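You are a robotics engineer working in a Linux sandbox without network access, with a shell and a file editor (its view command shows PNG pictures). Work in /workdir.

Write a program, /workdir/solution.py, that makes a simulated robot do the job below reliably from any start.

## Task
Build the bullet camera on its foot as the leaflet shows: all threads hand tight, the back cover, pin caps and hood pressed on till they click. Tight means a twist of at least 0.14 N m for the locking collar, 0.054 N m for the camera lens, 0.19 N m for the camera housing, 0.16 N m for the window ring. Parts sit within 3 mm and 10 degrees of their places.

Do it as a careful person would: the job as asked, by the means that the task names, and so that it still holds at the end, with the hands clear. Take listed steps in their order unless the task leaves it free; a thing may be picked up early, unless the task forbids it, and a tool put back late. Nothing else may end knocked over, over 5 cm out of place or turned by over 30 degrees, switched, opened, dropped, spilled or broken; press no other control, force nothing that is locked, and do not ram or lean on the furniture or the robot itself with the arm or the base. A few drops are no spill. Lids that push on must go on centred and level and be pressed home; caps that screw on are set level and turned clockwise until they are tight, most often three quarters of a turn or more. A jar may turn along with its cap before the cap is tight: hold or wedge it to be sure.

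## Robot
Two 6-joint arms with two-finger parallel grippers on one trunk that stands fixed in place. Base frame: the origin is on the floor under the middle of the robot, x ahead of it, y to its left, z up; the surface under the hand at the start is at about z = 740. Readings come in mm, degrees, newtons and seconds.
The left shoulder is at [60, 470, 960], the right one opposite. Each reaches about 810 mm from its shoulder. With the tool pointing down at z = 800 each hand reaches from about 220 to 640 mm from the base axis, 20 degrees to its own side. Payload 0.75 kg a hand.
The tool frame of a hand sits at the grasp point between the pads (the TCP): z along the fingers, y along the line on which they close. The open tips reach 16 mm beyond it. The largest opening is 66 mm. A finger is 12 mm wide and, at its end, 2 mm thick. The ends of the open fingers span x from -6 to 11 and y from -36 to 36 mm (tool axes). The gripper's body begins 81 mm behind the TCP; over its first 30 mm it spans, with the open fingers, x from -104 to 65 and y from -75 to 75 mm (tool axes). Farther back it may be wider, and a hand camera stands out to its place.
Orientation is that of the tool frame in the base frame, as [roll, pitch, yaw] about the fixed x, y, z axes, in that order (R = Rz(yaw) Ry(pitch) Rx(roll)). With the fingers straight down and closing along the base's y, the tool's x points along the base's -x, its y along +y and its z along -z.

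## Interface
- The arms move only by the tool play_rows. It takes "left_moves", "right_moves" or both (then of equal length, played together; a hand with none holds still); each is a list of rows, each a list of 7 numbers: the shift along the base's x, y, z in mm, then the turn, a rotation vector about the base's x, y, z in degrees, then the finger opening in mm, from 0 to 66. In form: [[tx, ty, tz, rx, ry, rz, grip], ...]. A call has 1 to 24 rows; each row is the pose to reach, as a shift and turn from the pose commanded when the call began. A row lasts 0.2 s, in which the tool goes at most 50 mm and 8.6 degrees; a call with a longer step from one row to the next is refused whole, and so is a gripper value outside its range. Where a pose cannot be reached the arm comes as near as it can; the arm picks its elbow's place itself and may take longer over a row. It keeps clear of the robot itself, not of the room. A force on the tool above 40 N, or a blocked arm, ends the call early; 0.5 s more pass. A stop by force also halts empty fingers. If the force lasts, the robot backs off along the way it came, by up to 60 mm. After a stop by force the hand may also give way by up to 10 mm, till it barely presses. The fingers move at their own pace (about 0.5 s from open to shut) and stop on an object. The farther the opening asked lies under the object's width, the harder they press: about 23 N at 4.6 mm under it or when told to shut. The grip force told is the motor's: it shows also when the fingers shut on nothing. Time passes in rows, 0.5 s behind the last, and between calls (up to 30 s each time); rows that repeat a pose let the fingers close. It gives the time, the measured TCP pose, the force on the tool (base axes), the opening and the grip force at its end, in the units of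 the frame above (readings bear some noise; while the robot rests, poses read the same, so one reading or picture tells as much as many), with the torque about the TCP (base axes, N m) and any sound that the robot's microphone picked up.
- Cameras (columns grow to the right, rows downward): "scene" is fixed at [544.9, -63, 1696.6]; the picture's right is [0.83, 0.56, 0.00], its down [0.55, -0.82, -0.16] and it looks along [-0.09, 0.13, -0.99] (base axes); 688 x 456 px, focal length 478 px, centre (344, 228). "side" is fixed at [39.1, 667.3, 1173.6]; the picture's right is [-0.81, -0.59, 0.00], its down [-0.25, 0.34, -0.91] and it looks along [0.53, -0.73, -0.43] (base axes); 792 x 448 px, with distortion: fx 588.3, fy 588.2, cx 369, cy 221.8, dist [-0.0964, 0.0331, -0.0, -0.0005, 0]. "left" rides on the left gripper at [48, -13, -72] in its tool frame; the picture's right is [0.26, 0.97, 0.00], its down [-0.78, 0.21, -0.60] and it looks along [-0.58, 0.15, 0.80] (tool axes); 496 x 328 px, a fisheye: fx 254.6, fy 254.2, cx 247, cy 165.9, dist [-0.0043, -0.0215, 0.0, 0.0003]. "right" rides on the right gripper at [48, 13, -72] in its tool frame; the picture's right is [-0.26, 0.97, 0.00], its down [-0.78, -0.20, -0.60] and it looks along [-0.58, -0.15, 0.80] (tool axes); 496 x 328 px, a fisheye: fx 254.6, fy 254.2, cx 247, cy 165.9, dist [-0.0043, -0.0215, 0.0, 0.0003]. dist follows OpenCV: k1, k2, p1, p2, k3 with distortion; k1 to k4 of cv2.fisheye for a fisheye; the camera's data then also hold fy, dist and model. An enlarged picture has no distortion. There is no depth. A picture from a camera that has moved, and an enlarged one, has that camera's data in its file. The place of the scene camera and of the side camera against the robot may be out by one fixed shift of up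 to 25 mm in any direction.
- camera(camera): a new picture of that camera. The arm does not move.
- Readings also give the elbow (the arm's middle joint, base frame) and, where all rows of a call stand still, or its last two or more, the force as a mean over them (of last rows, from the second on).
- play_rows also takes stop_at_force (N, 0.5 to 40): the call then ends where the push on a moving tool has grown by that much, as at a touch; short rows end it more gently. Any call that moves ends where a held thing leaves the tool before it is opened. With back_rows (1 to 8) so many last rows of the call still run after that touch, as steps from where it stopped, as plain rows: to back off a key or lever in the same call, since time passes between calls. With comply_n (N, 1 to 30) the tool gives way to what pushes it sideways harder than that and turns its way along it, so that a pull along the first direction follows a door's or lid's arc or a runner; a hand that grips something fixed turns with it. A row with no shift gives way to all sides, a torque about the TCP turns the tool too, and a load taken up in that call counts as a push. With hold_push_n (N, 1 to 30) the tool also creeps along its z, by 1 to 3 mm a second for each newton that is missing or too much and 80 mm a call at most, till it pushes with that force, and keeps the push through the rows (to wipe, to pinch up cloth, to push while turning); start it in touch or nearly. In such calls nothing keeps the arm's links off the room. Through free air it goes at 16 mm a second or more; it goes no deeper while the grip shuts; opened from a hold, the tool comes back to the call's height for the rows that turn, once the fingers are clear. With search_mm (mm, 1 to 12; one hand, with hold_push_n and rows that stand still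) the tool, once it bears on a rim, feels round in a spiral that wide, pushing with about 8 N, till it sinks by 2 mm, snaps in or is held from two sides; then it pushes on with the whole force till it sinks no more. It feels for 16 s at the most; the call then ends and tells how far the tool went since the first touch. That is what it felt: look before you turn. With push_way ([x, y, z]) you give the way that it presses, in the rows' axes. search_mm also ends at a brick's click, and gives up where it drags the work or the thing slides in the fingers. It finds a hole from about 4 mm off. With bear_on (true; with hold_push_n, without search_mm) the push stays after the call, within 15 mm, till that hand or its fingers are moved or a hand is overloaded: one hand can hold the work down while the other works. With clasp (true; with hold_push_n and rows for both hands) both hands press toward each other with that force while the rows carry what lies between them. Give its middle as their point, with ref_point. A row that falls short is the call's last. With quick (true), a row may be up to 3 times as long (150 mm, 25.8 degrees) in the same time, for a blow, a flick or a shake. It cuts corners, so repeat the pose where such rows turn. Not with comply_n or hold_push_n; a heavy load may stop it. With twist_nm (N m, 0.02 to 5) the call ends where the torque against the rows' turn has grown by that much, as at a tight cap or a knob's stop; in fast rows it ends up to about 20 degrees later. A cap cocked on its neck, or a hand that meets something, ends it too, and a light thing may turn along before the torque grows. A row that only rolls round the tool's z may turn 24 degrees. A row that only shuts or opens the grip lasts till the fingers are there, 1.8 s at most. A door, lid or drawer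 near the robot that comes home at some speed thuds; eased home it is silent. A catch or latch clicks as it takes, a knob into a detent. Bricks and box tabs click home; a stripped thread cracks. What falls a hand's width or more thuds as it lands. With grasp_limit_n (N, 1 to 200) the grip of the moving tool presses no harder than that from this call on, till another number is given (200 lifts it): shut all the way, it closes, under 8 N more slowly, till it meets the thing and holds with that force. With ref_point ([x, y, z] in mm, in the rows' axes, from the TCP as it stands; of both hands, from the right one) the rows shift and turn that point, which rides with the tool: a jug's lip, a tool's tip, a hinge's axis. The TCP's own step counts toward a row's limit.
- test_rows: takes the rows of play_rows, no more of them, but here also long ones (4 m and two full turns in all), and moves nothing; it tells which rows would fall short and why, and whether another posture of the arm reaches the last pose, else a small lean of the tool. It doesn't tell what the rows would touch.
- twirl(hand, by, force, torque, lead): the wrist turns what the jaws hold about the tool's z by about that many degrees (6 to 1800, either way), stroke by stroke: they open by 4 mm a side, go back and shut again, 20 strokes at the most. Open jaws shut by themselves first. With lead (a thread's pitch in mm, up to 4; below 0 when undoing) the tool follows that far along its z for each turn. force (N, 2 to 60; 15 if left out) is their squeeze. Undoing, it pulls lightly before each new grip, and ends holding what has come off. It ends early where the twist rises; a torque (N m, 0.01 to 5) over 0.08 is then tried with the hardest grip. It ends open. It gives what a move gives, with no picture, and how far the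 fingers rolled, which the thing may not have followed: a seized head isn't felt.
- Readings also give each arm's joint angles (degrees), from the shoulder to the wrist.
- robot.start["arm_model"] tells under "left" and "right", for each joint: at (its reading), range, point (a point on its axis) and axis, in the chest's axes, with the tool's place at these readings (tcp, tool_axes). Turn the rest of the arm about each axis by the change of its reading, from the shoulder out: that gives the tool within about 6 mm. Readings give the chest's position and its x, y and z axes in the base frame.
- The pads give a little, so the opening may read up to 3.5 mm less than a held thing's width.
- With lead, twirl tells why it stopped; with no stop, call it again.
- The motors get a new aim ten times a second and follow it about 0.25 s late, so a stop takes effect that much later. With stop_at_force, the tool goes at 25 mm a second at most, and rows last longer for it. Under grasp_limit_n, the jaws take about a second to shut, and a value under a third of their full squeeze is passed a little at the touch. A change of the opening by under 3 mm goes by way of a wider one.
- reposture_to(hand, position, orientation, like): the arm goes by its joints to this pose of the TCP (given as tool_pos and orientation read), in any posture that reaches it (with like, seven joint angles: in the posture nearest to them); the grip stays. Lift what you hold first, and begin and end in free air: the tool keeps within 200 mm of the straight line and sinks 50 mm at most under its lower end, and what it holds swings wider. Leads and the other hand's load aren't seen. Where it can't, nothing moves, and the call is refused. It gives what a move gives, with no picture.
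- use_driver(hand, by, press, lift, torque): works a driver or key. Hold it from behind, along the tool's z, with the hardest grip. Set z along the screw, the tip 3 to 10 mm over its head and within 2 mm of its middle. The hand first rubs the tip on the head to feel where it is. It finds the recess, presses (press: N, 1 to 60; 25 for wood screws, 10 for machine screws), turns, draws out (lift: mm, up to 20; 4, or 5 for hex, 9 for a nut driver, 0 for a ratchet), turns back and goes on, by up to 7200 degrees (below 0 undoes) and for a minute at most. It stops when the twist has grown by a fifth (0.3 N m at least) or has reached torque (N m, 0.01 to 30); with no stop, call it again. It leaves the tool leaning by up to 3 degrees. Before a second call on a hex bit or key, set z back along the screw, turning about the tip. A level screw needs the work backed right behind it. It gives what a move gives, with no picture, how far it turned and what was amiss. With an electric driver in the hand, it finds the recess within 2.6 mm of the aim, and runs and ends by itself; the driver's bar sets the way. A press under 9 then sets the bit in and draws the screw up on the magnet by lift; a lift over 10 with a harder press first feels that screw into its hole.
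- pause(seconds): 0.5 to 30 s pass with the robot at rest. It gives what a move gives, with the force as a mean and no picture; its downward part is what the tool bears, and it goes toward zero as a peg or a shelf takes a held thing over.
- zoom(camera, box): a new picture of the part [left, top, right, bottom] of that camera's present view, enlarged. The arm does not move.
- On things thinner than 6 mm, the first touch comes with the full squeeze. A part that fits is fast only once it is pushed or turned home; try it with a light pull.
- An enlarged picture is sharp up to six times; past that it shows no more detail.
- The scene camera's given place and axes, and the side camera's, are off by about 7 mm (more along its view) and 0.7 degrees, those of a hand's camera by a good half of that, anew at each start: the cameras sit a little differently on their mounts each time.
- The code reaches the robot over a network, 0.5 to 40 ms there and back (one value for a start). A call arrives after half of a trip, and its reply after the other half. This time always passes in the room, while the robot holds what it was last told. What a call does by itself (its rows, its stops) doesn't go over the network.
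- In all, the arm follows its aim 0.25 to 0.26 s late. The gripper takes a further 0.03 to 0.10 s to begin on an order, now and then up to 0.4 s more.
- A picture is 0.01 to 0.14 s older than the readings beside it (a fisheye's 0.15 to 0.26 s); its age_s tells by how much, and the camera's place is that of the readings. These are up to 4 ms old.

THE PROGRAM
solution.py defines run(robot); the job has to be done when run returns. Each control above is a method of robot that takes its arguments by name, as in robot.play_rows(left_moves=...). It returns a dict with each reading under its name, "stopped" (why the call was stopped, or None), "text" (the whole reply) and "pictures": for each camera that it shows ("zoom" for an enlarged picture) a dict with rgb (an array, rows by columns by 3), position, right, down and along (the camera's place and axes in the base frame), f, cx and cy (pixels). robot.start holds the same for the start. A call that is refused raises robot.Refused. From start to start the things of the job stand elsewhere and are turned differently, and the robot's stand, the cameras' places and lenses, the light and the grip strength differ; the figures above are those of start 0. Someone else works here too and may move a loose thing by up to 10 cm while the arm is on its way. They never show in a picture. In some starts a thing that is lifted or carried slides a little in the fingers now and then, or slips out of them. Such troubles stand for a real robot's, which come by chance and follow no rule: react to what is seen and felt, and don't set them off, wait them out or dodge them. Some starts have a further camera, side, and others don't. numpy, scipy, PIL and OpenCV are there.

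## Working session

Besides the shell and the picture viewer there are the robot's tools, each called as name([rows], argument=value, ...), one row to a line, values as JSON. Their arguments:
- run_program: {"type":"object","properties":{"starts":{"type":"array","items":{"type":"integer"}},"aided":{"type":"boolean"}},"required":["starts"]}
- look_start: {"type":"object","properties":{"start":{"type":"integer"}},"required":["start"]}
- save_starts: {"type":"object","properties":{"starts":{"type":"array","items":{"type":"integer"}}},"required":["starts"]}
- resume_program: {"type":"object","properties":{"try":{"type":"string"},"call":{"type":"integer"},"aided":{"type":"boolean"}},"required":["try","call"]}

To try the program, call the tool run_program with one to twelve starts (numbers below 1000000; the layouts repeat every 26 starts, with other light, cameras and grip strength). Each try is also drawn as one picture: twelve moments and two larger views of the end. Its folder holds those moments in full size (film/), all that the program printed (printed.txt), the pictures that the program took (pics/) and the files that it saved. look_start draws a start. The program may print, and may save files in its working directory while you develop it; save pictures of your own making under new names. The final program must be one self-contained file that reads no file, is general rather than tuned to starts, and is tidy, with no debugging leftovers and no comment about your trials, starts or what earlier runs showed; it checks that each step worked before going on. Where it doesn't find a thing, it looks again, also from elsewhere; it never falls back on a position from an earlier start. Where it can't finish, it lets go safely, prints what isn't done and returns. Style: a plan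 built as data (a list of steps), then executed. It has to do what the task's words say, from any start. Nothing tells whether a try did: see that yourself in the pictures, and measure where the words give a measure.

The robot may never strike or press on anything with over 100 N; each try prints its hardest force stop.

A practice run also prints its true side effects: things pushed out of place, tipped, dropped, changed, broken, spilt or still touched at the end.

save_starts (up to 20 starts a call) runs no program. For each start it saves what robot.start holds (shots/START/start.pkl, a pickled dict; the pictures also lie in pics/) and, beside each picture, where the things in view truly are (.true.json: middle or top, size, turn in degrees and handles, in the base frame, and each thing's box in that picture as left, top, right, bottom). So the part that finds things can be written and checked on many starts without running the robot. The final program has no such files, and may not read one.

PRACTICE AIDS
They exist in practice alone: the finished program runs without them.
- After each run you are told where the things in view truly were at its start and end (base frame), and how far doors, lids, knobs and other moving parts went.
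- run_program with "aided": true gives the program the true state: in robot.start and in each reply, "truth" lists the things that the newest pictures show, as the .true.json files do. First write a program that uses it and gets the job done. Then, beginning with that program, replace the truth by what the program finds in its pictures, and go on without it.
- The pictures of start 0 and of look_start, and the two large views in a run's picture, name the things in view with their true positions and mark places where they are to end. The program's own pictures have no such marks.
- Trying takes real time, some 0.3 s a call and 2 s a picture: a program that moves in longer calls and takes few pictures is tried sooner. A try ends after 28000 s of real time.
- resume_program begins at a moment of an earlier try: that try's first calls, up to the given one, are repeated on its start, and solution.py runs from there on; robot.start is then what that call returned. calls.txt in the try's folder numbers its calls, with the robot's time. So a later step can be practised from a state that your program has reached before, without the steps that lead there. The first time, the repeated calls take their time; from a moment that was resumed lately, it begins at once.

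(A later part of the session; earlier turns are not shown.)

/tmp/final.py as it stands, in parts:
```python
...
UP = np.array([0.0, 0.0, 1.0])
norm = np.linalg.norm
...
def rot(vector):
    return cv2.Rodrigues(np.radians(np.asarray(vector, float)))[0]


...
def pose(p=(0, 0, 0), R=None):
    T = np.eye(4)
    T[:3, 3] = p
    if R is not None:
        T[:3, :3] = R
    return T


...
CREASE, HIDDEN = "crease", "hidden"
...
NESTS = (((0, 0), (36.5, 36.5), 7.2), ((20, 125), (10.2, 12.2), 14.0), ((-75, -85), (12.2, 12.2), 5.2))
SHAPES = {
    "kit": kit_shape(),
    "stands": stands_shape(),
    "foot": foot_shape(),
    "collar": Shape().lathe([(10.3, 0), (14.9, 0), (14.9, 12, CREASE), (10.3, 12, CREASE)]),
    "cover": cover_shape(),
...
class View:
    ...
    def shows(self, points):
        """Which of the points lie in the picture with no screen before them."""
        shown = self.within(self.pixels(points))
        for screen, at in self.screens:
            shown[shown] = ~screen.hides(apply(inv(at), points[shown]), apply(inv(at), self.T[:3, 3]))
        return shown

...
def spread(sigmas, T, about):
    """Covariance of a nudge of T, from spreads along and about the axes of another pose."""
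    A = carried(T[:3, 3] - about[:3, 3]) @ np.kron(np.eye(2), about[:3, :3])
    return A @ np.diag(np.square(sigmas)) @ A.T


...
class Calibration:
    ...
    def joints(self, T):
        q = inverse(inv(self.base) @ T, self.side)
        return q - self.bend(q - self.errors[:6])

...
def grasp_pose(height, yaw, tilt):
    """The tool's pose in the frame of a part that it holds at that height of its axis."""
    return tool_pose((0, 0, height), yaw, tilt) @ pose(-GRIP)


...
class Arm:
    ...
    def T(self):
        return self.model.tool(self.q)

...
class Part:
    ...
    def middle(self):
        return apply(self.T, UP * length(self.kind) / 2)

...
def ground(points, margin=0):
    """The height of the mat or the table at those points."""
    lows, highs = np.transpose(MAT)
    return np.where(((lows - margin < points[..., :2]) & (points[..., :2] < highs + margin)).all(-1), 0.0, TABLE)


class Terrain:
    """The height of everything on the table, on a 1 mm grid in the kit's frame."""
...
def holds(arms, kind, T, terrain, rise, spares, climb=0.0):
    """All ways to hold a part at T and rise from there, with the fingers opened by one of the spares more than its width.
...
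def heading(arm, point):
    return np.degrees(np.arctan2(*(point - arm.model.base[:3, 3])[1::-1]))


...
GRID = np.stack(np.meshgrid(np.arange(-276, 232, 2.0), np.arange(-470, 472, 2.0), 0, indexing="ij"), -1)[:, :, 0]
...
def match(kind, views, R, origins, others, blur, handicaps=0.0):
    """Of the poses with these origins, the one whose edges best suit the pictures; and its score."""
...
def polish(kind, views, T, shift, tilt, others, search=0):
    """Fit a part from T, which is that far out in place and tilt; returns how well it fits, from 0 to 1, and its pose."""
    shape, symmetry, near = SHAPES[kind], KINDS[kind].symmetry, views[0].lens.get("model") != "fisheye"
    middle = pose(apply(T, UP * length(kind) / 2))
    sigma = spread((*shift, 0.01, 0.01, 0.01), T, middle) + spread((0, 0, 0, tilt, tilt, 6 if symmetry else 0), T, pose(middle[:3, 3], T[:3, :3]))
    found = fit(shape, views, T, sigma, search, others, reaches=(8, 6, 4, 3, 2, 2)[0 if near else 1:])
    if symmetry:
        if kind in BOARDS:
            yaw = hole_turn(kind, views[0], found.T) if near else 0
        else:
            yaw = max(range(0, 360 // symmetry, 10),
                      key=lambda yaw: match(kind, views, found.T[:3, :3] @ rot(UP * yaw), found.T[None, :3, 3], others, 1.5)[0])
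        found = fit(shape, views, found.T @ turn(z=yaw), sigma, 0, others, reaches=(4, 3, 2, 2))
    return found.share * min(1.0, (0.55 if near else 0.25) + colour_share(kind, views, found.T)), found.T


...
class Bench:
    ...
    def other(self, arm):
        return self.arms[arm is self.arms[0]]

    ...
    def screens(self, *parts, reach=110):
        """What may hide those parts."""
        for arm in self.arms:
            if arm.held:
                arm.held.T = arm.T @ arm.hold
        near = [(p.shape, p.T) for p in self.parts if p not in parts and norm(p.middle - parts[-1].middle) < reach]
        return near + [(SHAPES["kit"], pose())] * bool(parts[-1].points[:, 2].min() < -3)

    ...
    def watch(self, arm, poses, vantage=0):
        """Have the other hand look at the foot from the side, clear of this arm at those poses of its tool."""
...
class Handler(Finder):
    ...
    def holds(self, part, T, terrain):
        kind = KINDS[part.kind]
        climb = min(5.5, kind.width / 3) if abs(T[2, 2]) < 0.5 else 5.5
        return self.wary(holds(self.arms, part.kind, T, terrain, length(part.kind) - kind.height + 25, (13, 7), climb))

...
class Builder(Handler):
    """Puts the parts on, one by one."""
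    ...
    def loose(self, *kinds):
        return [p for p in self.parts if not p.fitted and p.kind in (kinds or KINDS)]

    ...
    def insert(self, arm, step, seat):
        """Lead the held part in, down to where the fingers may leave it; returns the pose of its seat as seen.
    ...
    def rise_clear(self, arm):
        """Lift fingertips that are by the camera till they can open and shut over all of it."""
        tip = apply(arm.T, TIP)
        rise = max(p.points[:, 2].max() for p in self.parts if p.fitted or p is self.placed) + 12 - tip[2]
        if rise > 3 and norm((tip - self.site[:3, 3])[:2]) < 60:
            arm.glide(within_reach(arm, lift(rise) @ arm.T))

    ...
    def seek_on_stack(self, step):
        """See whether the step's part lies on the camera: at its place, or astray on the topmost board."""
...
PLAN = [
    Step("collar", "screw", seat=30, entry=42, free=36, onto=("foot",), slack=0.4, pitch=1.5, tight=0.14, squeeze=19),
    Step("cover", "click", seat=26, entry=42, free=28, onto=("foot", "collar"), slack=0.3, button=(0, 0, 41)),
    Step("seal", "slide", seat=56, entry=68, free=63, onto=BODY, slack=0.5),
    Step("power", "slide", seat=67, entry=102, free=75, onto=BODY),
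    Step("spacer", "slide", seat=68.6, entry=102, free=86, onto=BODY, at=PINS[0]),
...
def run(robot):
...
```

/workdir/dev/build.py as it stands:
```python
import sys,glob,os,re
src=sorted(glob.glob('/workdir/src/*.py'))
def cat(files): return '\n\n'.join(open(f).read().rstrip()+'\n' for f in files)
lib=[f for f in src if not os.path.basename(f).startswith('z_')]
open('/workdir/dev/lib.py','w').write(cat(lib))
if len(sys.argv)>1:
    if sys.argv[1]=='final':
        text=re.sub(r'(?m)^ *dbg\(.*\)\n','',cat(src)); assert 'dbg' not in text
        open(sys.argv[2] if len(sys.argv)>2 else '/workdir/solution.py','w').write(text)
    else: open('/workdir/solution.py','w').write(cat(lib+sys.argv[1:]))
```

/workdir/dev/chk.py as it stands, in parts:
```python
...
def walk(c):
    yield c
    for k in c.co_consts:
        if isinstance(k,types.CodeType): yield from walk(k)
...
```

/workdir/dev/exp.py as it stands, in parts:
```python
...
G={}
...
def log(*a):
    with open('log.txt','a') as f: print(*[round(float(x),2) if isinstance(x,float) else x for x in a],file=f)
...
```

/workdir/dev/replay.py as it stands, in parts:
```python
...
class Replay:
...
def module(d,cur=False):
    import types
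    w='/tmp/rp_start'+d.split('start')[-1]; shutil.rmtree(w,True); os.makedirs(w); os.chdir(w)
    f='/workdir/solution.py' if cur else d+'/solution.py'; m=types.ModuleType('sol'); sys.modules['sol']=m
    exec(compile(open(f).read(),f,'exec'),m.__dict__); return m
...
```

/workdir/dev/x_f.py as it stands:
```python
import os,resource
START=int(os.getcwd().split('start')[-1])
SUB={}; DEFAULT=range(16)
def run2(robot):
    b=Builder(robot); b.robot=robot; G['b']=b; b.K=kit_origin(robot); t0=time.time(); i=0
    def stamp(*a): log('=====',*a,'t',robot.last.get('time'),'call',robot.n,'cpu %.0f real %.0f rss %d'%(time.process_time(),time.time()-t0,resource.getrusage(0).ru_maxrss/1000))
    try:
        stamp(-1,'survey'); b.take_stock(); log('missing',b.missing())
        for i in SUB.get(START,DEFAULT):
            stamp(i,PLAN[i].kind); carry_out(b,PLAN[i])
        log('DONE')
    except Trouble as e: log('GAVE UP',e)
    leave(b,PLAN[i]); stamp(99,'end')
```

```bash
cd /workdir; python dev/build.py final /tmp/final.py; python dev/chk.py /tmp/final.py; awk 'length>125{print FNR": "$0}' /tmp/final.py
```

```text
286:     s.lathe([(0, 25), (27.8, 25), (27.8, 25.3, HIDDEN), (28, 25.4), (28, 30, CREASE), (24.7, 30, HIDDEN), (24.7, 39), (23, 41), (0, 41)])
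467:             self.fields[blur] = np.int16(FINE ** 2 * np.dstack([xx - yy, 2 * xy]) / (np.sqrt(total * peak) + 14 ** 2)[..., None])
743: GRIPPER_CORE = np.array([(0, 0, -z) for z in (0, 50, 100, 150)] + [(0, 55, -85), (0, -55, -85), (-90, 0, -120), (45, 0, -90)])
1181: # Grasps form a table. Its columns go round the part's axis; its rows are tilts of a grip on the sides, then two grips on the ends.
1322: FIXTURES = (np.abs(GRID[..., 0] + 35) > 225) | np.any([(np.abs(GRID[..., :2] - at) < half).all(-1) for at, half, _ in NESTS], 0)
1381:     """The origins of a part that is turned by R and rests on the table, the mat or a fixture, with its middle over those places."""
1430:     sigma = spread((*shift, 0.01, 0.01, 0.01), T, middle) + spread((0, 0, 0, tilt, tilt, 6 if symmetry else 0), T, pose(middle[:3, 3], T[:3, :3]))
1437:                       key=lambda yaw: match(kind, views, found.T[:3, :3] @ rot(UP * yaw), found.T[None, :3, 3], others, 1.5)[0])
1527:     others = [(p.shape, p.T) for p in parts if norm(p.middle - place) < 90] + [(SHAPES["kit"], pose())] * bool(ground(place, -10))
1602:         return Terrain([p for p in self.parts if p not in without and all(p is not arm.held for arm in self.arms)], self.clutter)
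1718:             eyes = np.array([eye_pose(arm, point, distance + KINDS[part.kind].width / 2, heading(arm, point) + yaw, 54 - tilt, tilt)
1733:         """Settle from two close pictures how a part lies, there or shifted by one of the strays; returns whether it shows at all."""
1753:         if not self.inspect(part, [ring * step * rot(UP * yaw)[:, 0] for ring in (1, 2) for yaw in range(0, 360, 60 // ring)]):
1829:         return stand + [pose(origin + 12 * UP * len(stand), R) for R in turns if len(spots) for origin in rested(part.kind, R, spots)]
1849:         start, *ends = [self.wary(holds(self.arms, part.kind, T @ lift(-kind.height), terrain, 25, spares, 2.5)) for T in frames]
1853:             legs.append(Leg(cost + 20, part, self.arms[arm], start.poses[tuple(cell)], kind.width, start.openings[tuple(cell)], goal, False, True))
1875:                     further = detour + min(cheapest_leg(turned, end, symmetry)[0] + rest for end, rest in stops[:1 if upright else None])
1890:             fits = [polish(part.kind, [view], T, (3, 3, 0.7), 0.5 if upright else 2, self.screens(part), search) for T in starts]
1939:         """Roll a small lying part out of a tight place with the side of the shut fingers; returns whether it could be tried."""
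2234:             later = self.holds(part, part.T, Terrain([p for p in self.parts if p is not part] + stack, self.clutter)).costs.min()
2277:             views, foot = self.sight_stack(arm, step, goal[:3, 3] + UP * (step.entry - step.seat), 32 + 0.4 * length(part.kind))
2436:         upside_down = step.kind == "collar" and self.tries == 1 and placed[2, 3] < step.seat + 1     # it fell past its thread
2524:     Step("window", "screw", seat=108.7, entry=114.4, free=112.3, onto=("housing",), slack=0.4, pitch=1.5, tight=0.16, squeeze=14),
2525:     Step("hood", "click", seat=98.5, entry=124.7, free=101.5, onto=("housing", "window"), slack=0.4, button=(-28.4, 0, 28.5)),
```

```bash
cd /workdir; cp /tmp/final.py /tmp/final_before.py; cat > /tmp/e3.py <<'EOF'
import glob
files={f:open(f).read() for f in glob.glob('/workdir/src/*.py')}
def sub(a,b):
    hit=[f for f,s in files.items() if a in s]; assert len(hit)==1 and files[hit[0]].count(a)==1,(a,hit); files[hit[0]]=files[hit[0]].replace(a,b)
sub("(28, 30, CREASE), (24.7, 30, HIDDEN), (24.7, 39)","(28, 30, CREASE),\n             (24.7, 30, HIDDEN), (24.7, 39)")
sub("np.dstack([xx - yy, 2 * xy]) / (np.sqrt","np.dstack([xx - yy, 2 * xy])\n                                         / (np.sqrt")
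sub("for z in (0, 50, 100, 150)] + [(0, 55","for z in (0, 50, 100, 150)]\n                        + [(0, 55")
sub("# Grasps form a table. Its columns go round the part's axis; its rows are tilts of a grip on the sides, then two grips on the ends.","# Grasps form a table. Its columns go round the part's axis; its rows are tilts of a grip on the sides,\n# then two grips on the ends.")
sub("FIXTURES = (np.abs(GRID[..., 0] + 35) > 225) | np.any([(np.abs(GRID[..., :2] - at) < half).all(-1) for at, half, _ in NESTS], 0)","FIXTURES = ((np.abs(GRID[..., 0] + 35) > 225)\n            | np.any([(np.abs(GRID[..., :2] - at) < half).all(-1) for at, half, _ in NESTS], 0))")
sub("The origins of a part that is turned by R and rests on the table, the mat or a fixture, with its middle over those places.","The origins of a part that is turned by R and rests on what is beneath, with its middle over those places.")
sub("    sigma = spread((*shift, 0.01, 0.01, 0.01), T, middle) + spread((0, 0, 0, tilt, tilt, 6 if symmetry else 0), T, pose(middle[:3, 3], T[:3, :3]))","    sigma = (spread((*shift, 0.01, 0.01, 0.01), T, middle)\n             + spread((0, 0, 0, tilt, tilt, 6 if symmetry else 0), T, pose(middle[:3, 3], T[:3, :3])))")
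sub("""            yaw = max(range(0, 360 // symmetry, 10),
                      key=lambda yaw: match(kind, views, found.T[:3, :3] @ rot(UP * yaw), found.T[None, :3, 3], others, 1.5)[0])""","""            yaw = max(range(0, 360 // symmetry, 10), key=lambda yaw: match(
                kind, views, found.T[:3, :3] @ rot(UP * yaw), found.T[None, :3, 3], others, 1.5)[0])""")
sub("""    others = [(p.shape, p.T) for p in parts if norm(p.middle - place) < 90] + [(SHAPES["kit"], pose())] * bool(ground(place, -10))""","""    others = ([(p.shape, p.T) for p in parts if norm(p.middle - place) < 90]
              + [(SHAPES["kit"], pose())] * bool(ground(place, -10)))""")
sub("for arm in self.arms)], self.clutter)","for arm in self.arms)],\n                       self.clutter)")
sub("heading(arm, point) + yaw, 54 - tilt, tilt)\n                             for distance","heading(arm, point) + yaw,\n                                      54 - tilt, tilt) for distance")
sub("Settle from two close pictures how a part lies, there or shifted by one of the strays; returns whether it shows at all.","Settle from two close pictures how a part lies, there or off by one of the strays; returns whether it shows.")
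sub("[ring * step * rot(UP * yaw)[:, 0] for ring in (1, 2)","[ring * step * rot(UP * yaw)[:, 0]\n                                   for ring in (1, 2)")
sub("[pose(origin + 12 * UP * len(stand), R) for R in turns","[pose(origin + 12 * UP * len(stand), R)\n                        for R in turns")
sub("terrain, 25, spares, 2.5)) for T in frames]","terrain, 25, spares, 2.5))\n                        for T in frames]")
sub("kind.width, start.openings[tuple(cell)], goal, False, True))","kind.width,\n                            start.openings[tuple(cell)], goal, False, True))")
sub("symmetry)[0] + rest for end, rest in stops","symmetry)[0] + rest\n                                           for end, rest in stops")
sub("self.screens(part), search) for T in starts]","self.screens(part), search)\n                    for T in starts]")
sub("Roll a small lying part out of a tight place with the side of the shut fingers; returns whether it could be tried.","Roll a small lying part out of a tight place with the shut fingers; returns whether it could be tried.")
sub("later = self.holds(part, part.T, Terrain([p for p","later = self.holds(part, part.T,\n                               Terrain([p for p")
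sub("UP * (step.entry - step.seat), 32 + 0.4","UP * (step.entry - step.seat),\n                                           32 + 0.4")
sub("""        upside_down = step.kind == "collar" and self.tries == 1 and placed[2, 3] < step.seat + 1     # it fell past its thread""","""        # a collar that is the wrong way up falls past its thread
        upside_down = step.kind == "collar" and self.tries == 1 and placed[2, 3] < step.seat + 1""")
sub("slack=0.4, pitch=1.5, tight=0.16,","slack=0.4,\n         pitch=1.5, tight=0.16,")
sub("slack=0.4, button=(-28.4","slack=0.4,\n         button=(-28.4")
for f,s in files.items(): open(f,'w').write(s)
EOF
python /tmp/e3.py; python dev/build.py final /tmp/final.py; python dev/chk.py /tmp/final.py; python - <<'EOF'
import ast
def d(f):
    t=ast.parse(open(f).read())
    for n in ast.walk(t):
        if isinstance(n,(ast.FunctionDef,ast.ClassDef,ast.Module)) and ast.get_docstring(n): n.body=n.body[1:]
    return ast.dump(t)
print('same code:',d('/tmp/final.py')==d('/tmp/final_before.py'))
EOF
awk 'length>125' /tmp/final.py | wc -l; grep -nE "open\(|pickle|truth|dbg|start [0-9]|trial|earlier" /tmp/final.py; python dev/build.py dev/exp.py dev/x_f.py
cat > /tmp/t9.py <<'EOF'
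import sys,time; sys.path.insert(0,'/workdir/dev')
import replay, numpy as np
# replay the recorded run with the old program up to a call, then go on with the tidy one's methods on the same record
d='/workdir/runs/045_start161'; m=replay.module(d); R=replay.Replay(d)
class Switch(BaseException): pass
calls=[0]
def trap(self,step): raise Switch()
m.Builder.seek_on_stack=trap
try: m.run(R)
except Switch: print('at seek_on_stack, call',R.i)
b=m.G['b']
src=open('/tmp/final.py').read(); import ast
t=ast.parse(src); keep=[n for n in t.body if isinstance(n,ast.FunctionDef) and n.name in('stray_pose','cocked_pose','held_pose') or isinstance(n,ast.Assign) and 'VANTAGES' in ast.dump(n) or isinstance(n,ast.Assign) and 'PIN_TOP' in ast.dump(n)]
exec(compile(ast.Module(keep,[]),'new','exec'),m.__dict__)
for c in [n for n in t.body if isinstance(n,ast.ClassDef) and n.name in('Builder','Bench')]:
    for f in [f for f in c.body if isinstance(f,ast.FunctionDef) and not f.decorator_list and f.name!='__init__']:
        ns={}; exec(compile(ast.Module([f],[]),'new','exec'),m.__dict__,ns); setattr(getattr(m,c.name),f.name,ns[f.name])
step=m.PLAN[8]; cache=[]; old=m.Builder.sight_stack
def again(self,*a):
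    if not cache: cache.append(old(self,*a))
    return cache[0]
m.Builder.sight_stack=again
b.seek_on_stack(step); print([(p.kind,p.middle.round(1)) for p in b.loose('spacer')],b.placed)
arm=b.arms[1]; log=[]
for a in b.arms: a.glide=lambda T,a=a: log.append((a.hand,(T[:3,3]-a.T[:3,3]).round(1))); a.follow=lambda p,pace=1: None
b.sight=lambda *a: None
seen=[]; b.travel=lambda arm,goal,polite=False: seen.append((arm.hand,goal[:3,3].round()))
for a in b.arms:
    tool=m.pose((0,17,105))@m.grasp_pose(0,45 if a.hand=='right' else -45,40); a.q=a.model.joints(tool); b.rise_clear(a)
    o=b.other(a); o.q=o.park
    for v in range(5): b.watch(a,[tool],v)
print(log); print(seen)
EOF
timeout 250 python /tmp/t9.py & timeout 250 python dev/replay.py 045_start158 cur; grep -E "^=====|TROUBLE|Error" /tmp/rp_start158/log.txt | tail -4; wait
```

```text
same code: True
0
call 973: play_rows instead of camera
===== 9 lens t 748.6 call 660 cpu 56 real 56 rss 265
===== 10 infrared t 966.4 call 811 cpu 60 real 60 rss 265
===== 11 cap t 1012.7 call 859 cpu 63 real 63 rss 265
===== 12 cap t 1092.6 call 931 cpu 66 real 66 rss 265
spacer: the spacer is not where it was put
at seek_on_stack, call 761
[('spacer', array([-9. , 11.5, 86.6]))] None
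[('left', array([ 0. ,  0. , 14.1])), ('right', array([ 0. ,  0. , 14.1]))]
[('right', array([-119., -141.,  104.])), ('right', array([ -40., -147.,  170.])), ('right', array([-127., -100.,  156.])), ('right', array([ -48., -168.,  118.])), ('right', array([-119., -141.,  104.])), ('left', array([-126.,  142.,  118.])), ('left', array([-47., 154., 183.])), ('left', array([-156.,  115.,  184.])), ('left', array([-55., 175., 131.])), ('left', array([-126.,  142.,  118.]))]
```

```bash
cd /workdir; grep -hE "^placed v[0-9]+ (cover|seal|power|sensor|infrared|collar|housing|window|hood) 0\.[0-5]" runs/045_start*/log.txt | sed 's/  */ /g' | cut -c1-130 | awk '{print $3,$4,$(NF-1),$NF}' | sort | head -40; rm -rf /tmp/src_046; cp -r src /tmp/src_046; python dev/build.py final; python dev/chk.py solution.py; cmp solution.py /tmp/final.py && wc -l solution.py; tail -62 solution.py
```

```text
hood 0.59/649 tilt 1.0
housing 0.48/374 tilt 0.5
housing 0.55/368 tilt 0.3
housing 0.56/434 tilt 0.4
housing 0.57/366 tilt 0.4
housing 0.57/367 tilt 0.3
housing 0.57/371 tilt 0.4
housing 0.57/371 tilt 0.4
housing 0.57/373 tilt 0.7
housing 0.57/373 tilt 0.8
housing 0.57/380 tilt 0.9
housing 0.59/323 tilt 0.0
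housing 0.59/362 tilt 0.4
window 0.58/608 tilt 0.2
window 0.59/627 tilt 0.2
window 0.59/647 tilt 0.2
2585 solution.py

BODY = ("foot", "collar", "cover")
PLAN = [
    Step("collar", "screw", seat=30, entry=42, free=36, onto=("foot",), slack=0.4, pitch=1.5, tight=0.14, squeeze=19),
    Step("cover", "click", seat=26, entry=42, free=28, onto=("foot", "collar"), slack=0.3, button=(0, 0, 41)),
    Step("seal", "slide", seat=56, entry=68, free=63, onto=BODY, slack=0.5),
    Step("power", "slide", seat=67, entry=102, free=75, onto=BODY),
    Step("spacer", "slide", seat=68.6, entry=102, free=86, onto=BODY, at=PINS[0]),
    Step("spacer", "slide", seat=68.6, entry=102, free=86, onto=BODY, at=PINS[1]),
    Step("sensor", "slide", seat=79.6, entry=102, free=83, onto=BODY),
    Step("spacer", "slide", seat=81.2, entry=102, free=90, onto=BODY, at=PINS[0]),
    Step("spacer", "slide", seat=81.2, entry=102, free=90, onto=BODY, at=PINS[1]),
    Step("lens", "screw", seat=83.8, entry=89.6, free=86.5, onto=("sensor",), slack=0.3, pitch=1, tight=0.054, squeeze=15),
    Step("infrared", "slide", seat=92.4, entry=109.8, free=95, onto=BODY, slack=0.5),
    Step("cap", "click", seat=94.5, entry=102, free=96.5, onto=BODY, at=PINS[0], slack=0.5, button=(0, 0, 12)),
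    Step("cap", "click", seat=94.5, entry=102, free=96.5, onto=BODY, at=PINS[1], slack=0.5, button=(0, 0, 12)),
    Step("housing", "screw", seat=60.4, entry=106.5, free=64.3, onto=BODY, slack=0.8, pitch=1.5, tight=0.19, squeeze=16),
    Step("window", "screw", seat=108.7, entry=114.4, free=112.3, onto=("housing",), slack=0.4,
         pitch=1.5, tight=0.16, squeeze=14),
    Step("hood", "click", seat=98.5, entry=124.7, free=101.5, onto=("housing", "window"), slack=0.4,
         button=(-28.4, 0, 28.5)),
]
ATTEMPTS = 10
MISHAPS = Trouble, ValueError, IndexError   # the latter two where a picture or a search leaves nothing to compute with


def last_step(kind):
    return [step for step in PLAN if step.kind == kind][-1]


def carry_out(builder, step):
    """Do a step, and after a mishap sort things out and try again."""
    for attempt in range(ATTEMPTS):
        try:
            if attempt:
                builder.recover(step, attempt)
            if step is PLAN[0]:
                builder.clear_ahead()
            return builder.put_on(step)
        except MISHAPS as trouble:
            print(f"{step.kind}: {trouble}")
    raise Trouble(f"the {step.kind} could not be put on")


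def leave(builder, step):
    """Lay down what the hands hold, and take them away from the work."""
    for arm in sorted(builder.arms, key=lambda arm: arm.T[2, 3]):
        with contextlib.suppress(*MISHAPS):
            builder.stand_back(arm, step)


def run(robot):
    builder, done = Builder(robot), 0
    try:
        builder.take_stock()
        for step in PLAN:
            carry_out(builder, step)
            done += 1
        print("The camera is built.")
    except MISHAPS as trouble:
        print(f"Stopped: {trouble}. Not put on: {', '.join(step.kind for step in PLAN[done:])}.")
    leave(builder, PLAN[min(done, len(PLAN) - 1)])
```

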